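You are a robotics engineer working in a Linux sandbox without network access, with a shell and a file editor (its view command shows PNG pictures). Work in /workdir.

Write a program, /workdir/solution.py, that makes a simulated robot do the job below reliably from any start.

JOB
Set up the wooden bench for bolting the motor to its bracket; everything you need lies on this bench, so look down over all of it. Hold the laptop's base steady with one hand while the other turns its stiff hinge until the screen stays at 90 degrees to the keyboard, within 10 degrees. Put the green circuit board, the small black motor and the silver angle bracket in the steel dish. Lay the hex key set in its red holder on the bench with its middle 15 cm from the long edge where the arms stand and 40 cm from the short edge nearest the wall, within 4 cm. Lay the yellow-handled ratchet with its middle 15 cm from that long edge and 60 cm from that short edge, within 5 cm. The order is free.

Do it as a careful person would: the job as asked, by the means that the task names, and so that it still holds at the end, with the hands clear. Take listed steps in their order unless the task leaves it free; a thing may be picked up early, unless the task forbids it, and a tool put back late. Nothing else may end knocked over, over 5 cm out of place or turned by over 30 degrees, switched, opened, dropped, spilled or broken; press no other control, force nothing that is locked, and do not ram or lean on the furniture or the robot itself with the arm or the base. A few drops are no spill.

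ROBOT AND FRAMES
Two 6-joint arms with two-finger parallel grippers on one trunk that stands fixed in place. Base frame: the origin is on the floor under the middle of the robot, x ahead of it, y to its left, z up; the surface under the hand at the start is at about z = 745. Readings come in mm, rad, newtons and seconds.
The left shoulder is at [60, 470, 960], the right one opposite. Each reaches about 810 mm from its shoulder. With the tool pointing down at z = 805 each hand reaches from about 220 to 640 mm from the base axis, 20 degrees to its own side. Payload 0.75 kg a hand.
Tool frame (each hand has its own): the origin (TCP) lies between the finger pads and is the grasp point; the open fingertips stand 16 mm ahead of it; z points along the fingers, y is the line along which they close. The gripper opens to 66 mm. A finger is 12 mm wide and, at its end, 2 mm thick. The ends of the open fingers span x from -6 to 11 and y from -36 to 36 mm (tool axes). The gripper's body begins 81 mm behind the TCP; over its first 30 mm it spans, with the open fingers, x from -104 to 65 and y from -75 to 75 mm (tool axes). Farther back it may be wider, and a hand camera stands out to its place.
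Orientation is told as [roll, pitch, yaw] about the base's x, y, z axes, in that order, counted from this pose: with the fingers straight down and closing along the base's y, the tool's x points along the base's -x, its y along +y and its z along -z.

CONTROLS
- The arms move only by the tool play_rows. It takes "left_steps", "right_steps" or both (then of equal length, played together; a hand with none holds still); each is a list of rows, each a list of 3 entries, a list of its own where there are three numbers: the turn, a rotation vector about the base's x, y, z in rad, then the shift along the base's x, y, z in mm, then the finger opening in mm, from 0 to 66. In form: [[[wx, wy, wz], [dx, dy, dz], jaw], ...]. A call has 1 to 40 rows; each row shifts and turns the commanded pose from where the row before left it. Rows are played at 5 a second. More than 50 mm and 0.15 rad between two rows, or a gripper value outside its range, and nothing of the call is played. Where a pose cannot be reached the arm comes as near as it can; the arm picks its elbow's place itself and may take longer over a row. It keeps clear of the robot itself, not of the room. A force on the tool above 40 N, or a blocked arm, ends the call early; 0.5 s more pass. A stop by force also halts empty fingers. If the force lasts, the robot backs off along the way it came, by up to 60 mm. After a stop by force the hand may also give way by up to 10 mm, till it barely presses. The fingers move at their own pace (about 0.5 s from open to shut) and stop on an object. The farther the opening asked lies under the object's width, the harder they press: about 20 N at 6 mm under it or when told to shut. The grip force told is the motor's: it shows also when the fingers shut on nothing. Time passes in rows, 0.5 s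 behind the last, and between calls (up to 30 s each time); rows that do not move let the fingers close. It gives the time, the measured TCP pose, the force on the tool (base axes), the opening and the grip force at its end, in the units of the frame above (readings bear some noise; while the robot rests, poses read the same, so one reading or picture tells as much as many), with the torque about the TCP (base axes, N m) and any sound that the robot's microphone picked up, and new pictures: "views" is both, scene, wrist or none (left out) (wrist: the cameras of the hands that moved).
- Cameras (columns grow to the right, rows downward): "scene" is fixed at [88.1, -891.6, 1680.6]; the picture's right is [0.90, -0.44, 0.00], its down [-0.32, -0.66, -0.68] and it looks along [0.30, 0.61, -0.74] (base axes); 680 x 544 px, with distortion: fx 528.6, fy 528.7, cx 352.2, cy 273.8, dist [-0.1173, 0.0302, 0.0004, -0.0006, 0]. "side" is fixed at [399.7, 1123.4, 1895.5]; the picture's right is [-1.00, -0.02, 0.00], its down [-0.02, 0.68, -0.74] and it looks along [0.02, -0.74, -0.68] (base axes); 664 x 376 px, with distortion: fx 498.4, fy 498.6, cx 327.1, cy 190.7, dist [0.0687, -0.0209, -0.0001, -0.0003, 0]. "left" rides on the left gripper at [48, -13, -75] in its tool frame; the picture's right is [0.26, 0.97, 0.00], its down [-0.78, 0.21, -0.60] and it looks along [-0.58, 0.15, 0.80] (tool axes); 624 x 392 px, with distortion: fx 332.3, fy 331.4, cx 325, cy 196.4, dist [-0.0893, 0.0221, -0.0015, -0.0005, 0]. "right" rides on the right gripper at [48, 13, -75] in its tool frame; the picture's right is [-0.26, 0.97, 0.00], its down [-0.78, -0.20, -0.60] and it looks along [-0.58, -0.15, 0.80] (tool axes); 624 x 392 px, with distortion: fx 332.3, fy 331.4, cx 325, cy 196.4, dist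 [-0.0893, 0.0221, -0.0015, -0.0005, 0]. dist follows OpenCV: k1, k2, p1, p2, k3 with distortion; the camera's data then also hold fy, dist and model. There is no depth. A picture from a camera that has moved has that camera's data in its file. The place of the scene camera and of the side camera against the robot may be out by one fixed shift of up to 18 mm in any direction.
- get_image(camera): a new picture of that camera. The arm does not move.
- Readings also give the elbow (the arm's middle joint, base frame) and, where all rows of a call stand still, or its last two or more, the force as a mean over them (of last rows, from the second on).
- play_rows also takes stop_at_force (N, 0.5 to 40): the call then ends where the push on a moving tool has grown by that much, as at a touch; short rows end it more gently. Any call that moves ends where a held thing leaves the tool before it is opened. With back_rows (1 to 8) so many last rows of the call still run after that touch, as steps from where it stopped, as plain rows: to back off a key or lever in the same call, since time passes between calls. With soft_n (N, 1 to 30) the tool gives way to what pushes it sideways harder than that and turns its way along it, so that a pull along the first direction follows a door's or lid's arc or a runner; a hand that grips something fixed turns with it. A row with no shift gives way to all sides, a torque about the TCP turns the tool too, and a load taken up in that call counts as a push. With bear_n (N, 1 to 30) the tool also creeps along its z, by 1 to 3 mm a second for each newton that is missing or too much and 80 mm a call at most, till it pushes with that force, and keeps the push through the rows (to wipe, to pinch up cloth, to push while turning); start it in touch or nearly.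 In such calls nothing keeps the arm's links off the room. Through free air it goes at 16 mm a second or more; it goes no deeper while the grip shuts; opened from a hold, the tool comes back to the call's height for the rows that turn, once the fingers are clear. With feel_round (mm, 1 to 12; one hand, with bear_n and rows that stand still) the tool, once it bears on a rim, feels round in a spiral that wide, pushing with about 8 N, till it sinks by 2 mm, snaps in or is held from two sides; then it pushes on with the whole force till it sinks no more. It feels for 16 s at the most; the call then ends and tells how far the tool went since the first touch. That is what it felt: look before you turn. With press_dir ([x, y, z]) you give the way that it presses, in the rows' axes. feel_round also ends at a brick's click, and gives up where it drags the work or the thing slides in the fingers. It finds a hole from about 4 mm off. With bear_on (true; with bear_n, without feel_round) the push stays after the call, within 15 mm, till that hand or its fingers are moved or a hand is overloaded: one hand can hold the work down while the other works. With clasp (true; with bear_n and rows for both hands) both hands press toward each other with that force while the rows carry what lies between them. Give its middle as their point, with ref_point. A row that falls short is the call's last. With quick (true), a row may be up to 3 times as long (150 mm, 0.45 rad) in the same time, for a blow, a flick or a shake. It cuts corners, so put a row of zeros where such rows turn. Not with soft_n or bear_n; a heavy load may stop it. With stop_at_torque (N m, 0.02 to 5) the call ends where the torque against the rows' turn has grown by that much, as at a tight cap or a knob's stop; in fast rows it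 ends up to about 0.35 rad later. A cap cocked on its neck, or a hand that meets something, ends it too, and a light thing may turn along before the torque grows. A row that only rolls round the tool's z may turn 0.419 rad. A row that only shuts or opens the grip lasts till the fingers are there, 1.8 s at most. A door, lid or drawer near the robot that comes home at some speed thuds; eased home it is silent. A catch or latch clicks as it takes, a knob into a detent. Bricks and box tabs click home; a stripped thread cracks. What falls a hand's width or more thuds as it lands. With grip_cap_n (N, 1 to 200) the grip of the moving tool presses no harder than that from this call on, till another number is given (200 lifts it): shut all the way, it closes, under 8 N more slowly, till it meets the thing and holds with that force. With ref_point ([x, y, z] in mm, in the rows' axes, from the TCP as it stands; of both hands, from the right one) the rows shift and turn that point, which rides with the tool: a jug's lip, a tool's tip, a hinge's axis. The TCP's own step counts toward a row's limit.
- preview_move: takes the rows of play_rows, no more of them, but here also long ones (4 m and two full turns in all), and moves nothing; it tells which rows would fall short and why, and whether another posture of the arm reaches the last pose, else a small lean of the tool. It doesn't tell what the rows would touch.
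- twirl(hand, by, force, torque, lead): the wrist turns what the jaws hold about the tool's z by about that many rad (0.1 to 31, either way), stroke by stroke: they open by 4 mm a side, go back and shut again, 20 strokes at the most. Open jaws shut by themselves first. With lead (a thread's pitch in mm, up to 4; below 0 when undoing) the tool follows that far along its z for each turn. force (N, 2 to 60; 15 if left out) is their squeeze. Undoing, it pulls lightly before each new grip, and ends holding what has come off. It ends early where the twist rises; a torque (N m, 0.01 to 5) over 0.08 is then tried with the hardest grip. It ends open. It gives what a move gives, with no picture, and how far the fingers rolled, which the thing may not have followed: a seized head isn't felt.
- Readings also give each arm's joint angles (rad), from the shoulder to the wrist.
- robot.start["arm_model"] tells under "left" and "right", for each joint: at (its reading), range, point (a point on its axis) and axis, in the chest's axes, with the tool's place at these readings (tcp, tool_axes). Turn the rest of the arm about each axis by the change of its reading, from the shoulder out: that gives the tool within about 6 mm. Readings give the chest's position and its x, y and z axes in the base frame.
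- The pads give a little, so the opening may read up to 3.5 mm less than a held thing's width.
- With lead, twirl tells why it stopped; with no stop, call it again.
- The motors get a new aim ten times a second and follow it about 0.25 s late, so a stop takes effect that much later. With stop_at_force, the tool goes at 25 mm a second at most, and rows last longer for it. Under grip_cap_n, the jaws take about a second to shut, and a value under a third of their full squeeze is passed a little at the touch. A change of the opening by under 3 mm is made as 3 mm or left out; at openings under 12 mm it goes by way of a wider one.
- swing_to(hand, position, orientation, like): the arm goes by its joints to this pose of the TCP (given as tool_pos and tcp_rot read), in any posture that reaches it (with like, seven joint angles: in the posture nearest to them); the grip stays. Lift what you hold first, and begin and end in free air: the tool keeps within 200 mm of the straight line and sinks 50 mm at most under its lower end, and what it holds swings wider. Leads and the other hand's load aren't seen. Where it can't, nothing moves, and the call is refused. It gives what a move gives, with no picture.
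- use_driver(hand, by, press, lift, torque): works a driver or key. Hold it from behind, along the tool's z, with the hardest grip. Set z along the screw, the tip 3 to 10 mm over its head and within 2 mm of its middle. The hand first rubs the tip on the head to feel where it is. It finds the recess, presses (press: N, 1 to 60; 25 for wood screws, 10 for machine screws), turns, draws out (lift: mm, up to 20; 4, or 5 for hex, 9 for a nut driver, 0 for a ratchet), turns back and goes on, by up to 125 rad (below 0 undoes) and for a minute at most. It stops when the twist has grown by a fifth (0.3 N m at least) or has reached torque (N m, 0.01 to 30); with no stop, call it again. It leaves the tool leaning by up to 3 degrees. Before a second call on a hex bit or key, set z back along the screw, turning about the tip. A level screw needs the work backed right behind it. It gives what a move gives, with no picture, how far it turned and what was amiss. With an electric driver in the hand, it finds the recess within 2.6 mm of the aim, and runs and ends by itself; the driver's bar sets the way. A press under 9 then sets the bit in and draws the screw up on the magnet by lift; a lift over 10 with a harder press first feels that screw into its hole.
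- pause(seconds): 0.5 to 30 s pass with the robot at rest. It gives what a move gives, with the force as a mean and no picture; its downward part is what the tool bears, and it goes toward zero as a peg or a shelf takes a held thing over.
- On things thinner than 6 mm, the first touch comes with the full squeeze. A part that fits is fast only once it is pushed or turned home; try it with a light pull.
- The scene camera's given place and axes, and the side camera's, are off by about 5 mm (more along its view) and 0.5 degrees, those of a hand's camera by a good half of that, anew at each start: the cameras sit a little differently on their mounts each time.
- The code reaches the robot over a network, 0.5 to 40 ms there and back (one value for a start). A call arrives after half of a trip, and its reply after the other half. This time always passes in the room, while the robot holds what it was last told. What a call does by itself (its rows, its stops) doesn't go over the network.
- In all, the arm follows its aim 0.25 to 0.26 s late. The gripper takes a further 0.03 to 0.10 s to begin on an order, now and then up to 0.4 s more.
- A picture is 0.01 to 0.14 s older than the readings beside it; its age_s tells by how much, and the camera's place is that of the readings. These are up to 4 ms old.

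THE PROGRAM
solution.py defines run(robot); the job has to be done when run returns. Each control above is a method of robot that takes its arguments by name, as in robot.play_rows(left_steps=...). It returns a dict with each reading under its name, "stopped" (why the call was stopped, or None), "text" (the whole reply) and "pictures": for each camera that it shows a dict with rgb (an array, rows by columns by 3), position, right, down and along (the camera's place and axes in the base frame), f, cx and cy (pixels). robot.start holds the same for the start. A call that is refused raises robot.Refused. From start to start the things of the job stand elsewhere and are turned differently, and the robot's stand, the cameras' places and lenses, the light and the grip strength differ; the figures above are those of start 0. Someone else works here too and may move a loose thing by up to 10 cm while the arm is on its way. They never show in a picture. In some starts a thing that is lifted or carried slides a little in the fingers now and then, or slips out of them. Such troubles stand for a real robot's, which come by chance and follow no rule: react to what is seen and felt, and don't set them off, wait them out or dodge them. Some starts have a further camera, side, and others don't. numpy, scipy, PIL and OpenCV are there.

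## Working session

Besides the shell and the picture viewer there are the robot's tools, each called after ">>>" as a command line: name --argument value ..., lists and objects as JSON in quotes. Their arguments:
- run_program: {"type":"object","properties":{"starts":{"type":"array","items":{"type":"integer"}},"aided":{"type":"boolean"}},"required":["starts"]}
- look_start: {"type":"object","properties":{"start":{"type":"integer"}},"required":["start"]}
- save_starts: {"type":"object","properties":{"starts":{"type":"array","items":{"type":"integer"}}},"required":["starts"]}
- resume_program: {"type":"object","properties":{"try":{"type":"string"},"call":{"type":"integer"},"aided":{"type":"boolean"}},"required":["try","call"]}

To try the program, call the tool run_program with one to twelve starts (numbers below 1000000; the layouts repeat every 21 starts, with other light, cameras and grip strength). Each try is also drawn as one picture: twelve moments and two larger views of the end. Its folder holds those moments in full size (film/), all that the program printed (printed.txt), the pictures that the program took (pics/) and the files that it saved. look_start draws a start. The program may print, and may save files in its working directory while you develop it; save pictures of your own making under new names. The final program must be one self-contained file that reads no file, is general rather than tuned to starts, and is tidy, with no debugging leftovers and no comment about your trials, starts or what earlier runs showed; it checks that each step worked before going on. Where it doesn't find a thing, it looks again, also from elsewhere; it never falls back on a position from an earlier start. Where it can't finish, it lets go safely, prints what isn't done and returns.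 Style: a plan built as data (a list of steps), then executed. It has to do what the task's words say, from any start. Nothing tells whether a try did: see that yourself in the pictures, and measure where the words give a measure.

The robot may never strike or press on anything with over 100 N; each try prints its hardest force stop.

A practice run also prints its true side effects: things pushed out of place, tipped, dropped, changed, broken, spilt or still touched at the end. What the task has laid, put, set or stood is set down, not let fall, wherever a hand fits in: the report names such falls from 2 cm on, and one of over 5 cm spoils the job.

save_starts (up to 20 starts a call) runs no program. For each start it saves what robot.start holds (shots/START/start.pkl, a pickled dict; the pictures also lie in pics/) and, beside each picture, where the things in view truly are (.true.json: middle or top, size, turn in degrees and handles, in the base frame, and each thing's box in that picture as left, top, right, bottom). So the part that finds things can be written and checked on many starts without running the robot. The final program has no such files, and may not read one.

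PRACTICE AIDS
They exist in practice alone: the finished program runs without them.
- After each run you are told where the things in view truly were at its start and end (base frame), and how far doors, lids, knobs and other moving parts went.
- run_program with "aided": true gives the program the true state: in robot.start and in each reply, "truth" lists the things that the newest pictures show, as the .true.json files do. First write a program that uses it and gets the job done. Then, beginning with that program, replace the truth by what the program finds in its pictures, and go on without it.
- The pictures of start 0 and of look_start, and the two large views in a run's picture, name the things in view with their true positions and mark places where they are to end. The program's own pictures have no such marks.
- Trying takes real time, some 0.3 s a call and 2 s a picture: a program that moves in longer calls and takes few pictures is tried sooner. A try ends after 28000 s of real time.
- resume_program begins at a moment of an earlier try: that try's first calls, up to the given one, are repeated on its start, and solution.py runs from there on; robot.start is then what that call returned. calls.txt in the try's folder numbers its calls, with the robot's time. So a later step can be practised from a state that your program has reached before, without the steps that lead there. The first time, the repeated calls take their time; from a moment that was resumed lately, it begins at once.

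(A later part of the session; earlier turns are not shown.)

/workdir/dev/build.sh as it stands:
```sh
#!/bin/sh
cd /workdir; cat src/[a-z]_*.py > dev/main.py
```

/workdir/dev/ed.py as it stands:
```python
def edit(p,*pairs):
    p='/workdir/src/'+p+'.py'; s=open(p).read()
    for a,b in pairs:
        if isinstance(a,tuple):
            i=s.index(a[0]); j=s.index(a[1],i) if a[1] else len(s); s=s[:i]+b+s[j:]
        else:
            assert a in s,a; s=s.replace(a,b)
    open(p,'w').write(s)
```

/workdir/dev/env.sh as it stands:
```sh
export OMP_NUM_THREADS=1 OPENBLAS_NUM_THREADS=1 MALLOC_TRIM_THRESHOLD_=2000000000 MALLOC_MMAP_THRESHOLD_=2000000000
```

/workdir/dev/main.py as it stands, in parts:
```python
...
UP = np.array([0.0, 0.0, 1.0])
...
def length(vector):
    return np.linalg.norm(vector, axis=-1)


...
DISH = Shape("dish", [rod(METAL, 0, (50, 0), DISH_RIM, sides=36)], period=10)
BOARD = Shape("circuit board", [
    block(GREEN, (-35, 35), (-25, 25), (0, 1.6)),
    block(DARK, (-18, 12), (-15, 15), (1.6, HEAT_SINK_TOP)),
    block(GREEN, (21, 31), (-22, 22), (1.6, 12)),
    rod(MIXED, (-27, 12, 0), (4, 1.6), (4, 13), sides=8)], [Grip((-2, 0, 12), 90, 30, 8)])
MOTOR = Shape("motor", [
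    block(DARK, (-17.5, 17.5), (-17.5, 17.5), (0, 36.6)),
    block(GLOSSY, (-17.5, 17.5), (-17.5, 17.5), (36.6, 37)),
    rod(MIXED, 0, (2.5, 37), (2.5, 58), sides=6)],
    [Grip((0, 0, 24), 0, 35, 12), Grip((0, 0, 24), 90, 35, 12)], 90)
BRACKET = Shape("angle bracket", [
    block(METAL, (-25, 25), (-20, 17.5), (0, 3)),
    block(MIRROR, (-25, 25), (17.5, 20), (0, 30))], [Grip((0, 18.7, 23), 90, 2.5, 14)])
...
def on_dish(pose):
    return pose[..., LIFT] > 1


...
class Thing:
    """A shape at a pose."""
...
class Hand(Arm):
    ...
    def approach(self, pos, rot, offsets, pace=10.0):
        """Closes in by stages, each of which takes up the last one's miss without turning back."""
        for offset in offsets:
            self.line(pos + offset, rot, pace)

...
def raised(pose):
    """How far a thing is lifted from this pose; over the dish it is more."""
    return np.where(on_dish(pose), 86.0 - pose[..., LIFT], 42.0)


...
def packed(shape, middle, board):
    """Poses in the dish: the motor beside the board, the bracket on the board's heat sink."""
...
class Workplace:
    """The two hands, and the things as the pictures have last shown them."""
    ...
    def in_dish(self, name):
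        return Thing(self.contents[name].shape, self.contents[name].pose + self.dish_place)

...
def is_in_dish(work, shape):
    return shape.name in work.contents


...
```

```bash
cd /workdir; ls runs/039_start369 runs/039_start369/film; ls runs/039_start369/pics | tr '\n' ' '; cat runs/039_start369/calls.txt | awk '{printf "%s:%s:%s ", $1,$2,substr($4,1,4)}'; cat dev/sh.py
```

```text
runs/039_start369:
calls.txt
film
film.png
pics
printed.txt
solution.py

runs/039_start369/film:
00_0s.png
01_29s.png
02_85s.png
03_109s.png
04_145s.png
05_175s.png
06_227s.png
07_265s.png
08_339s.png
09_404s.png
10_486s.png
11_502s.png
000_left.json 000_left.png 000_right.json 000_right.png 000_scene.json 000_scene.png 000_side.json 000_side.png 004_scene.json 004_scene.png 005_side.json 005_side.png 006_scene.json 006_scene.png 007_side.json 007_side.png 010_left.json 010_left.png 014_right.json 014_right.png 021_scene.json 021_scene.png 022_side.json 022_side.png 023_left.json 023_left.png 031_right.json 031_right.png 034_scene.json 034_scene.png 035_side.json 035_side.png 038_scene.json 038_scene.png 039_side.json 039_side.png 047_scene.json 047_scene.png 048_side.json 048_side.png 051_left.json 051_left.png 053_left.json 053_left.png 061_left.json 061_left.png 070_left.json 070_left.png 074_right.json 074_right.png 076_right.json 076_right.png 087_scene.json 087_scene.png 088_side.json 088_side.png 090_left.json 090_left.png 093_right.json 093_right.png 096_right.json 096_right.png 098_right.json 098_right.png 114_right.json 114_right.png 118_left.json 118_left.png 120_left.json 120_left.png 128_left.json 128_left.png 136_left.json 136_left.png 140_right.json 140_right.png 142_right.json 142_right.png 150_right.json 150_right.png 159_right.json 159_right.png 163_left.json 163_left.png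 165_left.json 165_left.png 181_left.json 181_left.png 184_right.json 184_right.png 187_right.json 187_right.png 203_right.json 203_right.png 205_scene.json 205_scene.png 206_side.json 206_side.png 207_scene.json 207_scene.png 208_side.json 208_side.png 209_scene.json 209_scene.png 210_side.json 210_side.png 1:5.3:play 2:9.1:play 3:9.1:get_ 4:9.2:get_ 5:28.8:get_ 6:28.9:get_ 7:53.9:play 8:53.9:get_ 9:58.2:play 10:62.7:play 11:62.7:get_ 12:77.4:play 13:78.9:play 14:80.4:play 15:85.0:play 16:85.0:get_ 17:85.0:get_ 18:102.0:get_ 19:104.4:play 20:106.2:play 21:108.7:play 22:118.4:play 23:118.4:get_ 24:125.7:play 25:125.7:get_ 26:125.8:get_ 27:144.6:play 28:144.6:get_ 29:144.7:get_ 30:164.5:play 31:170.6:play 32:172.9:play 33:174.6:play 34:179.2:play 35:179.2:get_ 36:179.2:get_ 37:202.9:play 38:202.9:get_ 39:206.4:play 40:206.4:get_ 41:209.1:play 42:210.6:play 43:212.2:play 44:213.5:play 45:215.6:play 46:219.8:play 47:219.8:get_ 48:222.1:play 49:224.0:play 50:225.7:play 51:227.1:play 52:229.2:play 53:231.3:play 54:232.6:play 55:232.6:get_ 56:238.1:play 57:241.9:play 58:241.9:get_ 59:245.2:play 60:245.2:get_ 61:247.8:play 62:249.3:play 63:250.8:play 64:252.1:play 65:254.8:play 66:258.3:play 67:259.4:play 68:261.3:play 69:265.1:play 70:265.1:get_ 71:265.1:get_ 72:268.9:play 73:268.9:get_ 74:272.4:play 75:276.7:play 76:276.7:get_ 77:283.6:play 78:283.6:get_ 79:286.6:play 80:286.6:get_ 81:289.1:play 82:290.6:play 83:291.9:play 84:293.2:play 85:295.4:play 86:298.0:play 87:299.7:play 88:301.4:play 89:303.4:play 90:304.9:play 91:307.2:play 92:309.4:play 93:311.5:play 94:312.8:play 95:312.8:get_ 96:316.9:play 97:321.5:play 98:321.5:get_ 99:324.1:play 100:324.1:get_ 101:326.2:play 102:327.9:play 103:329.5:play 104:330.8:play 105:332.9:play 106:339.1:play 107:339.1:get_ 108:341.7:play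 109:343.8:play 110:345.7:play 111:347.0:play 112:349.2:play 113:351.1:play 114:352.4:play 115:352.4:get_ 116:357.8:play 117:362.1:play 118:362.2:get_ 119:365.2:play 120:365.2:get_ 121:367.9:play 122:369.4:play 123:370.8:play 124:372.1:play 125:374.2:play 126:379.0:play 127:379.0:get_ 128:381.1:play 129:382.8:play 130:384.8:play 131:385.9:play 132:388.2:play 133:389.9:play 134:392.3:play 135:394.0:play 136:394.0:get_ 137:404.1:play 138:407.3:play 139:407.3:get_ 140:410.0:play 141:410.0:get_ 142:412.6:play 143:414.1:play 144:415.6:play 145:416.9:play 146:419.1:play 147:421.1:play 148:422.7:play 149:424.4:play 150:426.1:play 151:427.6:play 152:429.8:play 153:431.9:play 154:434.0:play 155:435.4:play 156:435.4:get_ 157:442.3:play 158:445.3:play 159:445.3:get_ 160:449.0:play 161:449.0:get_ 162:452.6:play 163:454.1:play 164:455.4:play 165:456.8:play 166:458.7:play 167:464.9:play 168:466.6:play 169:468.1:play 170:469.9:play 171:471.4:play 172:473.5:play 173:475.7:play 174:477.8:play 175:479.1:play 176:479.1:get_ 177:486.4:play 178:486.4:get_ 179:486.4:get_ 180:501.2:get_ 181:501.2:get_ 182:501.7:get_ 183:501.8:get_ """sh.py RUN n n ... : draws the views logged at these call counts with the state that followed (b: before)"""
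from diag import *
import diag
class Fake:
    def __init__(s,pics,start): s.pics=list(pics); s.start=start
    def get_image(s,camera): return {'pictures':s.pics.pop(0)}
def loadrun(run): return pickle.load(open(f'/workdir/runs/{run}/log.pkl','rb'))
def revive(e,start,which='work'):
    w=copy.deepcopy(e[which]); w.robot=Fake(e['pics'],start); S['T']={k:Thing(SH.get(k,PLATFORM),p) for k,p in e['truth'].items()}
    return w,[{h.side:h for h in w.hands}.get(a,a) if isinstance(a,str) else a for a in e['args']]
def views(e,w):
    H={h.side:h for h in w.hands}
    return [w.covered(View(p,H[c].mount,H[c]) if c in H else View(p,w.mounts[c])) for d in e['pics'] for c,p in d.items()]
if __name__=='__main__':
    ims=[];lab=[]
    for a in sys.argv[1:]:
        if '_' in a: L,C,st=loadrun(a); continue
        es=[e for e in L if e['n']==int(a.rstrip('bt'))]; e=es[-1]
        w,_=revive(e,st,'work' if a[-1]=='b' else 'after')
        for v in views(e,w): ims.append(draw(v,list(S['T'].values()) if a[-1]=='t' else w.known(),2)); lab.append(a)
    mont(ims,3 if len(ims)>4 else 2,'/workdir/dev/m.png',624,lab)
```

View /workdir/runs/039_start369/film.png

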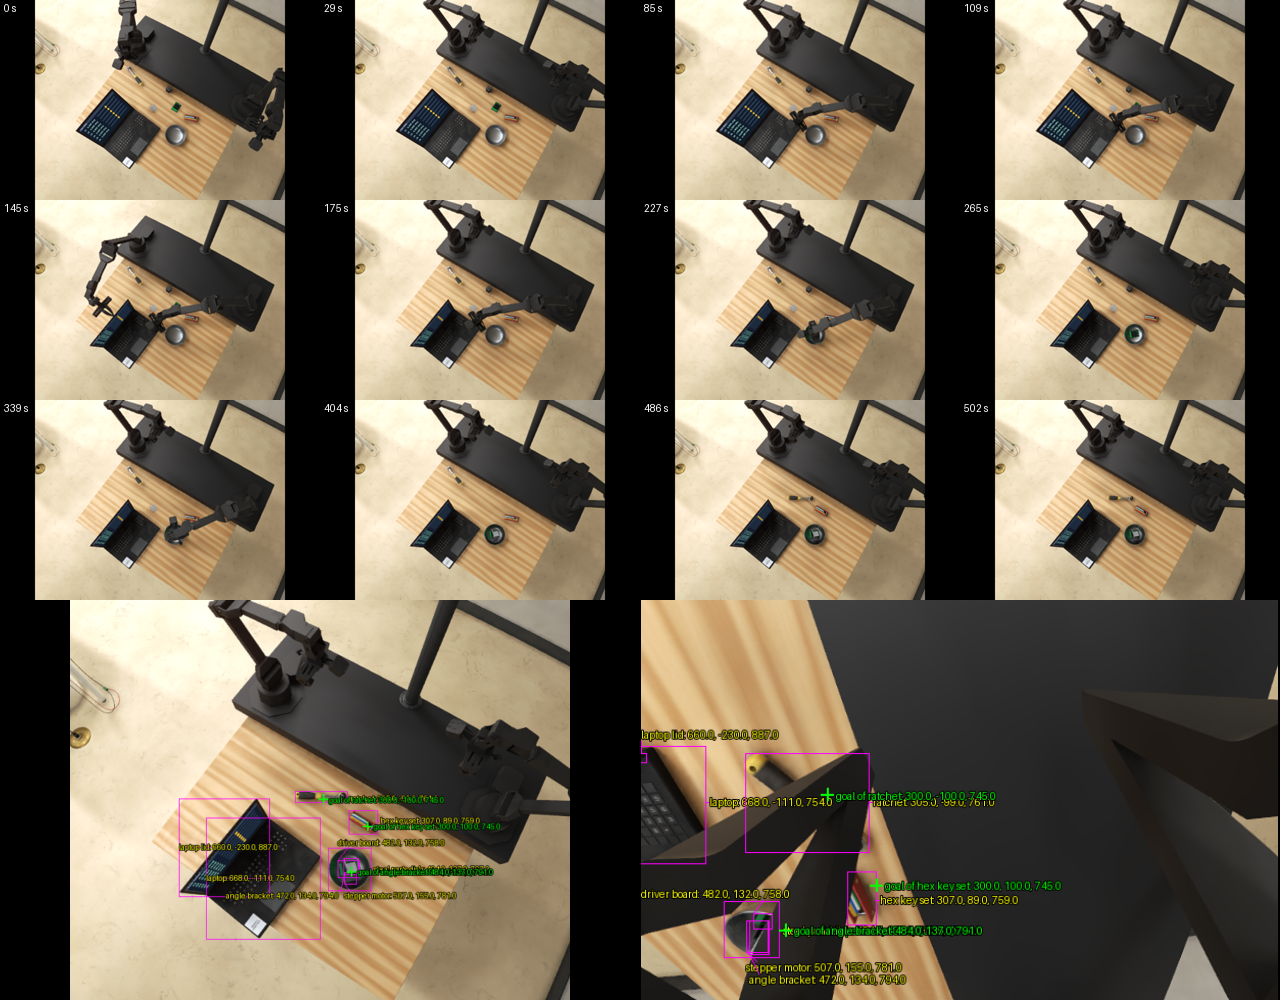

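```bash
cd /workdir; cat src/h_skills.py
```

```text
# ------------------------------------------------------------------ turning the screen

def shifted(pose, other, mm, degrees):
    return length(pose[:2] - other[:2]) > mm or abs(wrap(pose[YAW] - other[YAW])) > rad(degrees)


def confirm(work, hand, shape, planned, point):
    """Checks that a thing still lies as planned; returns where this point of it is now."""
    if shifted(work.measure(shape), planned, 14, 4):
        raise Trouble(f"the {shape.name} is not where it was")
    work.calibrate(hand)
    (origin, axes), (new_origin, new_axes) = frame(planned), frame(work[shape].pose)
    return new_origin + new_axes @ axes.T @ (point - origin)


def screen_is_upright(work):
    return LAPTOP in work and abs(work[LAPTOP].pose[LID] - UPRIGHT) < rad(7)


def put_aside(work, shape, lane):
    """Moves a thing to a free place near by, out of this lane."""
    here = work[shape].pose[:2]
    places = bench_poses(here + grid(*[np.arange(-200, 201, 25)] * 2), 8)
    merit = room_for(shape, places, work[BENCH], work.solids(shape, BENCH) + lane, 70)
    merit -= 0.06 * length(places[:, :2] - here) + 0.03 * np.abs(places[:, 0] - 330)
    chosen = np.argsort(-merit)[:120]
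    move_thing(work, shape, places[chosen], merit[chosen])


def slide(work, shape, spots, shift):
    """Slides a thing over the bench, with the shut fingers at one of these spots beside it."""
    planned, way = work[shape].pose, shift / length(shift)
    hand, pos, rot = plan_slide(work.hands, work[shape], spots, shift, work.solids(shape, BENCH))
    work.park(work.other(hand))
    hand.grip(SHUT)
    hand.go(pos - 22 * way + 50 * UP, rot, work.obstacles(hand))
    pos = confirm(work, hand, shape, planned, pos)
    hand.approach(pos - 22 * way, rot, np.outer([28, 10, 0], UP))
    hand.settle(pos - 22 * way, rot, 5)
    try:
        hand.push(pos, rot, way, length(shift))
    finally:
        work.note(work[shape].slid(way * max((hand.pose[0] - pos) @ way, 0)), 10)
        hand.settle(hand.pose[0] - 22 * way, rot, 10)
        hand.settle(hand.pose[0] + 50 * UP, rot, 12)
        work.measure(shape)


def slide_laptop(work, travel):
    """Slides the laptop so far along its hinge, or first makes room for it and for the hand."""
    laptop = work[LAPTOP]
    origin, axes = frame(laptop.pose)
    way = np.sign(travel) * axes[:, 0]
    lane = [base_solid(laptop.slid(far * way).pose) for far in (-55, abs(travel) + 55)]
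    for thing in work.known():
        if thing.shape.grips and thing.gap_to(lane) < 5:
            return put_aside(work, thing.shape, lane)
    if work.home is None:
        work.home = origin
    spots = origin - (LAPTOP_HALF[0] + 6) * way + np.outer(LAPTOP_BALANCE + np.array([0, 20, 40]), axes[:, 1])
    slide(work, LAPTOP, spots, abs(travel) * way)


def bring_within_reach(work):
    laptop, solids = work[LAPTOP], work.solids(LAPTOP, BENCH)
    for travel in (15, -15, 30, -30, 45, -45, 60, -60, 75, -75):
        try:
            plan_lid(work.hands, laptop.slid(travel * frame(laptop.pose)[1][:, 0]).pose, solids)
        except Stuck:
            continue
        return slide_laptop(work, travel + np.copysign(8, travel))
    raise Stuck("no way to reach the laptop with both hands")


def laptop_is_home(work):
    return work.home is None or length(work[LAPTOP].pose[:2] - work.home[:2]) < 38


def slide_laptop_back(work):
    origin, axes = frame(work[LAPTOP].pose)
    travel = (work.home - origin) @ axes[:, 0]
    for share in (0.8, 0.6, 0.45):
        with suppress(Stuck):
            return slide_laptop(work, share * travel)
    raise Stuck("no way to reach the side of the laptop")


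def turn_screen(work):
    """One hand presses on the palm rest while the other pushes the lid near its top edge."""
    work.need(LAPTOP)
    laptop, solids = work[LAPTOP].pose, work.solids(LAPTOP, BENCH)
    try:
        holder, pos, rot, pusher, spot, push_rot, face = plan_lid(work.hands, laptop, solids)
    except Stuck:
        return bring_within_reach(work)

    def contact(*angles):
        return lid_contact(pusher, work[LAPTOP].pose, np.array(angles), spot, push_rot, face)[0]

    work.park(pusher)
    for hand in work.hands:
        hand.grip(SHUT)
    with holder.trying(pos, rot):
        holder.go(pos + 50 * UP, rot, work.obstacles(holder))
        pos = confirm(work, holder, LAPTOP, laptop, pos)
        holder.approach(pos, rot, np.outer([28, 8], UP))
        holder.rest(10, bear_n=10, press_dir=[0, 0, -1], bear_on=True)
        if length(holder.pose[0] - pos) > 22:
            raise Trouble("the hand has not come to rest on the laptop's base")
    ready = contact(laptop[LID] + face * 0.16)[0]
    with pusher.trying(ready, push_rot):
        pusher.go(ready, push_rot, work.obstacles(pusher))
    work.calibrate(pusher)
    angle, miss = laptop[LID], np.zeros(3)
    for _ in range(3):
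        path, _ = pusher.solve(contact(*np.linspace(angle, UPRIGHT, 8)) + miss, push_rot)
        pusher.trace(path, 8, pressing=True)
        angle = work.measure(LAPTOP)[LID]
        miss = pusher.pose[0] - contact(angle)[0]
        if face * (angle - UPRIGHT) < rad(4.5) or length(miss) > 45:
            break
    pusher.settle(contact(UPRIGHT + face * 0.25)[0], push_rot, 12)
    work.park(pusher)
    holder.settle(pos + 50 * UP, rot, 12)
    work.park(holder)
    work.measure(LAPTOP)


# ------------------------------------------------------------------ moving things

def take(work, shape, hand, grasp):
    """Looks closely, grips and lifts; returns the grasp as it came out."""
    def look():
        work.inspect(hand, shape)
        if shifted(work[shape].pose, planned, 22, 14):
            raise Trouble(f"the {shape.name} lies otherwise than planned")
        return tool_at(work[shape].pose, grasp)

    planned = work[shape].pose
    work.park(work.other(hand))
    hand.jaw = OPEN
    pos, rot = tool_at(planned, grasp)
    hand.go(pos + rot @ LOOK, rot, work.obstacles(hand))
    pos, rot = look()
    hand.jaw = opening(grasp.width, True)
    hand.line(pos + rot @ HOVER * 1.15, rot)
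    pos, rot = look()
    hand.approach(pos, rot, np.outer([0.55, 0.2, 0], rot @ HOVER))
    if length(hand.pose[0] - pos) > 12:
        raise Trouble(f"the {hand.side} hand does not get to the {shape.name}")
    hand.grip(SHUT)
    if not -5 < hand.width - grasp.width < 5 or hand.width < EMPTY:
        raise Trouble(f"the fingers have missed the {shape.name}: they are {hand.width:.0f} mm apart")
    thing = work[shape]
    (pos, rot), (origin, axes) = hand.pose, frame(thing.pose)
    points = origin + thing.points(20) @ axes.T
    hand.load, hand.held = np.c_[(points - pos) @ rot, np.full(len(points), 3)], hand.width
    work.lose(shape, pos)
    work.blanks.clear()
    hand.settle(pos + UP * raised(thing.pose), rot, 12)
    return grasp._replace(pos=(pos - origin) @ axes)


def find_dish(work, hand, grasp, place):
    """Looks at the dish past the load, and follows it if it has been moved; returns the place."""
    for _ in range(2):
        before = work.dish_place
        work.inspect(hand, DISH)
        place = place + work.dish_place - before
        if length(work.dish_place - before) < 15:
            return place
        pos, rot = tool_at(place, grasp)
        hand.line(hand.pose[0] + 25 * UP)
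        hand.go(pos + UP * (raised(place) + 15), rot, work.obstacles(hand))
    raise Trouble("the dish does not stay in one place")


def look_in_dish(work, shape, hand):
    view = work.inspect(hand, DISH)
    merit, found = recognise(view, work.in_dish(shape.name), 45, [])
    if merit < 0.7:
        raise Slipped(f"the {shape.name} is not to be seen in the dish")
    work.note(found)


def put(work, shape, hand, grasp, place):
    """Carries the held thing to its place, sets it down there and looks at it."""
    pos, rot = tool_at(place, grasp)
    hand.go(pos + UP * raised(place), rot, work.obstacles(hand))
    if on_dish(place):
        place = find_dish(work, hand, grasp, place)
        pos, rot = tool_at(place, grasp)
    hand.approach(pos, rot, np.outer([0.6, 0.22], UP * raised(place)))
    hand.lower(pos, rot)
    if not on_dish(place) and hand.pose[0][2] > pos[2] + 13:
        raise Trouble(f"something lies where the {shape.name} is to go")
    hand.load = NO_LOAD
    hand.grip(opening(grasp.width, False))
    work.note(Thing(shape, place))
    hand.settle(hand.pose[0] + rot @ HOVER, rot, 15)
    hand.line(pos + rot @ LOOK, rot)
    hand.grip(OPEN)
    if on_dish(place):
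        look_in_dish(work, shape, hand)
    else:
        work.inspect(hand, shape)


def trace_slip(work, shape, hand, grasp, place):
    """A thing that has slipped near the dish, and is nowhere on the bench, has fallen into the dish."""
    spot = hand.pose[0]
    work.lose(shape, spot)
    if on_dish(place) and DISH in work and length(spot[:2] - work.dish_place[:2]) < 130:
        inside = place - work.dish_place
        back_off(work)
        work.survey(2)
        if shape not in work and DISH in work:
            work.note(Thing(shape, inside + work.dish_place))
            pos, rot = tool_at(inside + work.dish_place, grasp)
            work.park(work.other(hand))
            hand.go(pos + rot @ LOOK, rot, work.obstacles(hand))
            look_in_dish(work, shape, hand)


def draw_nearer(work, shape):
    """Rakes a thing toward the nearer shoulder."""
    origin, axes = frame(work[shape].pose)
    middle = origin + axes @ shape.grips[0].point * [1, 1, 0]
    inward = min(((hand.shoulder - middle) * [1, 1, 0] for hand in work.hands), key=length)
    way = inward / length(inward)
    line = middle - np.outer(np.arange(150), way)
    behind = line[distance(line, work[shape].solids()) > 6][:1]
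    slide(work, shape, behind, 70 * way)


def move_thing(work, shape, places, merit):
    """Takes a thing to the best of these places, or one leg of the way; else puts it back."""
    thing = work[shape]
    if all(length(thing.pose[:2] - hand.shoulder[:2]) > 590
           and rate(hand, shape, thing.pose[None], [], True).max() < -8 for hand in work.hands):
        with suppress(Stuck):
            return draw_nearer(work, shape)
    try:
        hand, grasp, place = plan_move(work.hands, thing, places, merit, work[BENCH], work.solids(shape, BENCH))
    except Trouble:
        work.lose(shape, thing.pose)
        raise
    with hand.trying(*tool_at(thing.pose, grasp)):
        grasp = take(work, shape, hand, grasp)
    try:
        put(work, shape, hand, grasp, place)
    except Slipped:
        trace_slip(work, shape, hand, grasp, place)
        raise
    except Trouble:
        if len(hand.load):
            put(work, shape, hand, grasp, thing.pose)
        raise


def is_in_dish(work, shape):
    return shape.name in work.contents


def put_in_dish(work, shape):
    work.need(shape, DISH)
    middle = work[DISH].pose[:2]
    yaws = np.arange(24) * np.pi / 12
    boards = np.c_[about(2, yaws) @ [0, -16, DISH_FLOOR[1]] + np.r_[middle, 0], yaws, 0 * yaws]
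    boards = np.vstack([boards, boards + np.pi * np.eye(5)[YAW]])
    if shape is BOARD:
        solids = work.solids(BENCH, BOARD, BRACKET, MOTOR)
        merit = [max(-60, *(rate(hand, MOTOR, packed(MOTOR, middle, board)[:2], solids, False).max()
                            for hand in work.hands)) for board in boards[:24]]
        move_thing(work, shape, boards, np.tile(merit, 2))
    elif is_in_dish(work, BOARD):
        places = packed(shape, middle, work.in_dish(BOARD.name).pose)
        move_thing(work, shape, places, np.zeros(len(places)))
    else:
        raise Stuck("the circuit board has to go in first")


def bench_spot(work, from_long_edge, from_short_edge):
    """A place measured from the edge where the arms stand and from the wall's end of the bench."""
    middle, axes = frame(work[BENCH].pose)
    return (middle + axes @ [from_long_edge - BENCH_HALF[0], BENCH_HALF[1] - from_short_edge, 0])[:2]


def is_laid(work, shape, spot, within):
    return shape in work and length(work[shape].pose[:2] - bench_spot(work, *spot)) < 0.6 * within


def lay(work, shape, spot, within):
    work.need(shape)
    goal = bench_spot(work, *spot)
    places = bench_poses(goal + grid(*[np.array([0, -0.25, 0.25]) * within] * 2), 24)
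    room = room_for(shape, places, work[BENCH], work.solids(shape, BENCH), 30)
    move_thing(work, shape, places, room - 0.7 * length(places[:, :2] - goal))


def back_off(work):
    """After trouble: sets down what is held, lets go, and draws back from whatever is near."""
    for hand in work.hands:
        if len(hand.load) or hand.clearance(hand.joints, hand.width, work.solids()) < 20:
            with suppress(Trouble):
                hand.let_go()
                pos, rot = hand.pose
                hand.settle(pos + rot @ HOVER, rot, 12)


def review(work):
    """Takes the hands away and measures once more what has been set up."""
    work.park()
    for shape in (LAPTOP, HEX_KEYS, RATCHET):
        if shape in work:
            work.measure(shape)
```

```bash
cd /workdir; . dev/env.sh; python - <<'EOF'
import cv2,numpy as np
d='runs/039_start369/pics/'
names=['070_left','114_right','128_left','136_left','150_right','159_right']
ims=[]
for n in names:
    im=cv2.imread(d+n+'.png'); cv2.putText(im,n,(5,20),0,.7,(0,0,255),2); ims.append(im)
cv2.imwrite('dev/m.png',np.vstack([np.hstack(ims[i:i+2]) for i in (0,2,4)]))
im=cv2.imread(d+'159_right.png'); print(im.shape)
EOF
```

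```text
(392, 624, 3)
```

View /workdir/dev/m.png

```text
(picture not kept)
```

```bash
cd /workdir; cat src/f_moves.py; grep -n -A16 -E "^(DISH|BOARD|MOTOR|BRACKET) =" src/b_shapes.py | head -90; grep -n -A22 "def lower" src/d_arm.py
```

```text
# ------------------------------------------------------------------ planning to move a thing

LOOK = np.array([28.0, 0.0, -85.0])     # tool axes: from here the hand's camera sees the grasp point
HOVER = np.array([0.0, 0.0, -38.0])

Grasp = namedtuple("Grasp", "pos rot width merit")


def grasps(shape):
    """All ways to take a thing, as arrays in its own axes."""
    which, flip, lean, roll = grid(range(len(shape.grips)), (0, np.pi),
                                   rad([0, 14, -14, 27, -27, 40, -40]), rad([0, 12, -12, 24, -24])).T
    point, closing, width, tips = (np.array(entry)[which.astype(int)] for entry in zip(*shape.grips))
    rot = about(2, rad(closing - 90) + flip) @ about(1, lean) @ about(0, roll) @ TOOL_DOWN
    lowest = (rot[:, 2, ::2] @ FINGER[:, :3:2].T - FINGER[:, 3]).min(1) - np.abs(roll) * width / 2
    slide = (tips - lowest - point[:, 2]) / rot[:, 2, 2]
    merit = -14 * lean ** 2 - np.interp(np.abs(roll), rad([0, 12, 24]), [0, 25, 140])
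    return Grasp(point + slide[:, None] * rot[..., 2], rot, width, merit)


def tool_at(pose, grasp):
    origin, axes = frame(pose)
    return origin + rotate(axes, grasp.pos), axes @ grasp.rot


def raised(pose):
    """How far a thing is lifted from this pose; over the dish it is more."""
    return np.where(on_dish(pose), 86.0 - pose[..., LIFT], 42.0)


def opening(width, taking):
    return min(OPEN, width + (26 if taking else 9))


def comfort(gap):
    """Merit of a clearance: it rises fast at first, and a touch rules a choice out."""
    return np.where(gap > 0, -45 * np.exp(-gap.clip(0) / 9), -np.inf)


def rate(arm, shape, poses, solids, taking, wanted=0.0):
    """Merit of each grasp (columns) for taking a thing at, or putting it to, each pose (rows)."""
    ways = grasps(shape)
    merit = wanted + ways.merit / 2 + np.zeros((len(poses), 1))
    rows, columns = np.nonzero(np.isfinite(merit))
    pos, rot = tool_at(poses[rows], Grasp(*(entry[columns] for entry in ways)))
    stations = [pos + UP * raised(poses[rows, None]), pos]
    stations += [pos + rot @ way for way in (HOVER / 2, HOVER, LOOK)]
    joints, slack = arm.solve(np.stack(stations, 1), rot[:, None])
    slack = slack.min(1)
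    ok = slack > 0
    merit[rows, columns] += np.where(ok, -14 * np.exp(-slack.clip(0) / 12), -np.inf)
    for batch in np.array_split(np.flatnonzero(ok), 1 + ok.sum() // 500) if solids and ok.any() else []:
        middles, radii = arm.balls(joints[batch], opening(ways.width.max(), taking))
        above = (middles[..., 2] - radii)[..., FINGER_BALLS:].min((1, 2)) - BENCH_Z
        gap = (distance(middles, solids, 90) - radii).min((1, 2))
        merit[rows[batch], columns[batch]] += comfort(np.minimum(gap, above))
    return merit


def room_for(shape, poses, bench, solids, wanted):
    """Merit of bench poses by their distance from other things and from the bench's edges."""
    origin, axes = frame(poses)
    points = origin[:, None] + Thing(shape).points(25) @ inverse(axes)
    middle, edges = frame(bench.pose)
    inside = (BENCH_HALF - np.abs((points - middle) @ edges)[..., :2]).min(2)
    return comfort((np.minimum(distance(points, solids), 3 * inside).min(1) - 6) * 20 / wanted)


def bench_poses(spots, turns):
    spot, yaw = grid(range(len(spots)), np.arange(turns) * 2 * np.pi / turns).T
    return np.c_[spots[spot.astype(int)], 0 * yaw, yaw, 0 * yaw]


def packed(shape, middle, board):
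    """Poses in the dish: the motor beside the board, the bracket on the board's heat sink."""
    origin, axes = frame(board)
    aside = (np.r_[middle, 0] - origin) @ axes[:, 1]
    side, yaws = np.copysign(1, aside), np.arange(4) * np.pi / 2
    if shape is MOTOR:
        spots = np.tile([-1.5, side * np.clip(abs(aside) + 28, 35, 44), 0], (4, 1))
    else:
        spots = [-3, -8 * side, HEAT_SINK_TOP] - about(2, yaws) @ BRACKET_BALANCE
    return np.c_[board[:3] + spots @ axes.T, board[YAW] + yaws, 0 * yaws]


def plan_move(arms, thing, places, place_merit, bench, solids):
    """Hand, grasp and place for taking a thing to one of the places, or else to where a hand can."""
    def best(merits, poses):
        side, row, column = np.unravel_index(np.argmax(merits), merits.shape)
        return arms[side], Grasp(*(entry[column] for entry in grasps(shape))), poses[row]

    def rates(poses, taking, wanted, solids=solids):
        return np.array([rate(arm, shape, poses, solids, taking, one) for arm, one in zip(arms, wanted)])

    def relays(spots, solids):
        first, second = (rates(spots, taking, np.where(far_end > far_end.max() - 14, far_end, -np.inf), solids)
                         for taking, far_end in ((False, take), (True, put.max(1))))
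        return first + second.max((0, 2))[:, None]

    shape = thing.shape
    take = rates(thing.pose[None], True, [-arm.mistrust(*tool_at(thing.pose, grasps(shape))) for arm in arms])
    put = rates(places, False, [place_merit[:, None]] * 2)
    direct = take + put
    if direct.max() < take.max() + put.max() - 22:
        spots = bench_poses(grid(np.arange(240, 441, 25), np.arange(-125, 126, 25)), 12)
        room = room_for(shape, spots, bench, solids, 60)
        chosen = best_first(room + relays(spots, []).max((0, 2)), 24)
        relay = relays(spots[chosen], solids) + room[chosen, None]
        if relay.max(initial=-np.inf) - 20 > direct.max():
            return best(relay, spots[chosen])
    if not np.isfinite(direct.max()):
        raise Stuck(f"no way to reach the {shape.name} and its place")
    return best(direct, places)


75:DISH = Shape("dish", [rod(METAL, 0, (50, 0), DISH_RIM, sides=36)], period=10)
76:BOARD = Shape("circuit board", [
77-    block(GREEN, (-35, 35), (-25, 25), (0, 1.6)),
78-    block(DARK, (-18, 12), (-15, 15), (1.6, HEAT_SINK_TOP)),
79-    block(GREEN, (21, 31), (-22, 22), (1.6, 12)),
80-    rod(MIXED, (-27, 12, 0), (4, 1.6), (4, 13), sides=8)], [Grip((-2, 0, 12), 90, 30, 8)])
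81:MOTOR = Shape("motor", [
82-    block(DARK, (-17.5, 17.5), (-17.5, 17.5), (0, 36.6)),
83-    block(GLOSSY, (-17.5, 17.5), (-17.5, 17.5), (36.6, 37)),
84-    rod(MIXED, 0, (2.5, 37), (2.5, 58), sides=6)],
85-    [Grip((0, 0, 24), 0, 35, 12), Grip((0, 0, 24), 90, 35, 12)], 90)
86:BRACKET = Shape("angle bracket", [
87-    block(METAL, (-25, 25), (-20, 17.5), (0, 3)),
88-    block(MIRROR, (-25, 25), (17.5, 20), (0, 30))], [Grip((0, 18.7, 23), 90, 2.5, 14)])
89-HEX_KEYS = Shape("hex key set", [
90-    block(RED, (-52, 52), (12, 18), (0, 27)),
91-    block(RED, (-52, 52), (-18, -12), (0, 27)),
92-    block(MIXED, (-44, 44), (-12, 12), (4, 24))], [Grip((0, 0, 16), 90, 36, 6)], 180)
93-RATCHET = Shape("ratchet", [
94-    rod(YELLOW, (0, 0, 13), (8, -99), (12.5, -92), (13, -80), axis=0),
95-    rod(GLOSSY, (0, 0, 13), (13, -80), (13.5, -50), (11, -19), axis=0),
96-    rod(YELLOW, (0, 0, 13), (11, -19), (11.5, -4), (9, 5), axis=0),
97-    rod(MIXED, (0, 0, 13), (7, 5), (7, 67), axis=0),
98-    rod(MIXED, (82, 0, 0), (16.5, 2), (16.5, 20))], [Grip((-8, 0, 13), 90, 26, 4)])
99-
100-
101-def frame(pose):
102-    """Origin and axes of a thing that stands at this pose, or at each of these poses."""
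280:    def lower(self, pos, rot):
281-        """Lowers the load to this pose, and a little on unless something bears it."""
282-        try:
283-            for depth in (3, 9):
284-                self.line(pos - depth * UP, rot, 7, pressing=True)
285-                if self.pose[0][2] > pos[2] - depth + 3:
286-                    return
287-        except Stopped:
288-            if self.pose[0][2] > pos[2] + 12:
289-                raise
290-
291-    def push(self, pos, rot, way, far):
292-        """Pushes so far beyond this place, by short stages that keep the soft arm on its line."""
293-        stops = 0
294-        for _ in range(int(far / 5) + 10):
295-            off = self.pose[0] - pos
296-            rides_up = off[2] > 13
297-            if off @ way > far - 3 or rides_up or stops > 3:
298-                return
299-            rise = np.clip(off[2] + 1, 0, 4)        # a push that bears down makes things stick
300-            try:
301-                self.line(pos + min(off @ way + 15, far + 5) * way + rise * UP, rot, 5, pressing=True)
302-            except Stopped:
```

```bash
cd /workdir; grep -n -E "DISH_RIM|DISH_FLOOR|HEAT_SINK_TOP|BRACKET_BALANCE" src/*.py | head -12; grep -n -A6 "def on_dish" src/*.py; sed -n 225,290p src/d_arm.py
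```

```text
src/b_shapes.py:8:HEAT_SINK_TOP, BRACKET_BALANCE = 17.6, np.array([0.0, 6.7, 0.0])
src/b_shapes.py:9:DISH_FLOOR, DISH_RIM = (51.0, 4.0), (70.5, 42.5)        # radius and height
src/b_shapes.py:75:DISH = Shape("dish", [rod(METAL, 0, (50, 0), DISH_RIM, sides=36)], period=10)
src/b_shapes.py:78:    block(DARK, (-18, 12), (-15, 15), (1.6, HEAT_SINK_TOP)),
src/b_shapes.py:153:        wall = np.subtract(DISH_RIM, DISH_FLOOR)
src/b_shapes.py:154:        return [solid((0, -15, -2), (length(wall), 15, 0), origin + axes @ np.insert(DISH_FLOOR, 1, 0),
src/f_moves.py:82:        spots = [-3, -8 * side, HEAT_SINK_TOP] - about(2, yaws) @ BRACKET_BALANCE
src/h_skills.py:269:    boards = np.c_[about(2, yaws) @ [0, -16, DISH_FLOOR[1]] + np.r_[middle, 0], yaws, 0 * yaws]
src/b_shapes.py:106:def on_dish(pose):
src/b_shapes.py-107-    return pose[..., LIFT] > 1
src/b_shapes.py-108-
src/b_shapes.py-109-
src/b_shapes.py-110-def lid_frame(laptop, angle):
src/b_shapes.py-111-    """Origin and axes of the lid: x along the hinge, y up the lid, z out of its back."""
src/b_shapes.py-112-    origin, axes = frame(laptop)
        return self.play([(np.zeros(3), np.zeros(3))] * rows, **options)

    def grip(self, jaw):
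        self.jaw = jaw
        self.rest(3)

    def trace(self, corners, pace, pressing=False, **options):
        """Moves through these joint angles, `pace` mm a row, aiming ahead of each joint's play."""
        path = [self.joints]
        for corner in corners:
            count = 2 + int(np.abs(corner - path[-1]) @ JOINT_SWEEP / 6)
            path.extend(np.linspace(path[-1], corner, count)[1:])
        lags = [self.lag]
        for step in np.diff(path, axis=0):
            most = np.maximum(JOINT_PLAY, lags[-1] * np.sign(step))
            ahead = np.minimum(lags[-1] * np.sign(step) + 10 * np.abs(step), most)
            lags.append(np.where(step == 0, lags[-1], ahead * np.sign(step)))
        aims = np.add(path, lags)
        pos, rot, _ = self.forward(aims)
        rows = np.r_[0, np.cumsum(np.maximum(length(np.diff(pos, axis=0)) / pace,
                                             length(turn_between(rot[:-1], rot[1:])) / 0.13) + 1e-6)]
        marks = np.linspace(0, rows[-1], int(rows[-1]) + 2)
        marks = np.r_[0, marks[1] / 3, marks[1:-1], marks[-1] - marks[1] / 3, marks[-1], marks[-1]]
        pos, rot, _ = self.forward(np.transpose([np.interp(marks, rows, aim) for aim in aims.T]))
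        stopped = self.play(zip(turn_between(rot[:-1], rot[1:]), np.diff(pos, axis=0)), **options)
        self.lag = aims[-1] - self.joints if pressing else lags[-1].clip(-JOINT_PLAY, JOINT_PLAY)
        self.lag *= not stopped
        if len(self.load) and self.width < 0.4 * self.held:
            raise Slipped(f"what the {self.side} hand held has slipped")
        if stopped:
            raise Stopped(f"the {self.side} hand was stopped: {stopped}")

    def line(self, pos, rot=None, pace=14.0, **options):
        """Moves straight to a true pose."""
        here, axes = self.pose
        twist = np.zeros(3) if rot is None else turn_between(axes, rot)
        share = np.linspace(0, 1, 2 + int(length(pos - here) / 15 + length(twist) / 0.1))[1:, None]
        joints, slack = self.solve(here + share * (pos - here), turn(share * twist) @ axes)
        if slack[-1] < -15:
            raise Trouble(f"the {self.side} hand does not reach {np.round(pos)}")
        self.trace(joints, pace, **options)

    def settle(self, pos, rot, within=2.0, moves=4):
        """Takes up what the soft joints leave of a move."""
        for _ in range(moves):
            if length(self.pose[0] - pos) < within:
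                return
            with suppress(Stopped):     # at full stretch the joints' friction can pass for a touch
                self.line(pos, rot)

    def approach(self, pos, rot, offsets, pace=10.0):
        """Closes in by stages, each of which takes up the last one's miss without turning back."""
        for offset in offsets:
            self.line(pos + offset, rot, pace)

    def lower(self, pos, rot):
        """Lowers the load to this pose, and a little on unless something bears it."""
        try:
            for depth in (3, 9):
                self.line(pos - depth * UP, rot, 7, pressing=True)
                if self.pose[0][2] > pos[2] - depth + 3:
                    return
        except Stopped:
            if self.pose[0][2] > pos[2] + 12:
                raise
```

```bash
cd /workdir/dev; . ./env.sh; python - <<'EOF'
from ed import edit
edit('h_skills',
('''def put(work, shape, hand, grasp, place):''',
'''def way_in(work, shape, place):
    """From where a thing comes down; the bracket slants along the dish's wall, past the motor's top."""
    if shape is BRACKET and on_dish(place) and is_in_dish(work, MOTOR):
        away = (place - work.in_dish(MOTOR.name).pose)[:3] * [1, 1, 0]
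        return (UP + 0.35 * away / length(away)) * raised(place)
    return UP * raised(place)


def put(work, shape, hand, grasp, place):'''),
('hand.approach(pos, rot, np.outer([0.6, 0.22], UP * raised(place)))','hand.approach(pos, rot, np.outer([0.6, 0.22], way_in(work, shape, place)))'))
EOF
cd ..; sh dev/build.sh; awk 'length>112' dev/main.py | wc -l; diff dev/solution_037.py dev/main.py; cd dev; python - <<'EOF'
from main import *
w=Workplace.__new__(Workplace); w.things={DISH.name:Thing(DISH,np.array([480.,140,0,0,0]))}
b=np.array([0,-16,4,0,0.]); w.contents={BOARD.name:Thing(BOARD,b)}
m=packed(MOTOR,np.array([480.,140]),w.in_dish(BOARD.name).pose)[0]; w.contents[MOTOR.name]=Thing(MOTOR,m-w.dish_place)
print(m,way_in(w,MOTOR,m))
for p in packed(BRACKET,np.array([480.,140]),w.in_dish(BOARD.name).pose): print(p.round(1),way_in(w,BRACKET,p).round(1))
print(way_in(w,BRACKET,np.array([300.,0,0,0,0])))
EOF
cd ..; cp dev/main.py dev/solution_040.py; cp dev/main.py solution.py
```

```text
0
1742a1743,1750
> def way_in(work, shape, place):
>     """From where a thing comes down; the bracket slants along the dish's wall, past the motor's top."""
>     if shape is BRACKET and on_dish(place) and is_in_dish(work, MOTOR):
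>         away = (place - work.in_dish(MOTOR.name).pose)[:3] * [1, 1, 0]
>         return (UP + 0.35 * away / length(away)) * raised(place)
>     return UP * raised(place)
> 
> 
1750c1758
<     hand.approach(pos, rot, np.outer([0.6, 0.22], UP * raised(place)))
---
>     hand.approach(pos, rot, np.outer([0.6, 0.22], way_in(work, shape, place)))
[478.5 168.    4.    0.    0. ] [ 0.  0. 82.]
[477.  109.3  21.6   0.    0. ] [ -0.6 -22.5  64.4]
[483.7 116.   21.6   1.6   0. ] [  2.2 -22.4  64.4]
[477.  122.7  21.6   3.1   0. ] [ -0.7 -22.5  64.4]
[470.3 116.   21.6   4.7   0. ] [ -3.5 -22.3  64.4]
[ 0.  0. 42.]
```

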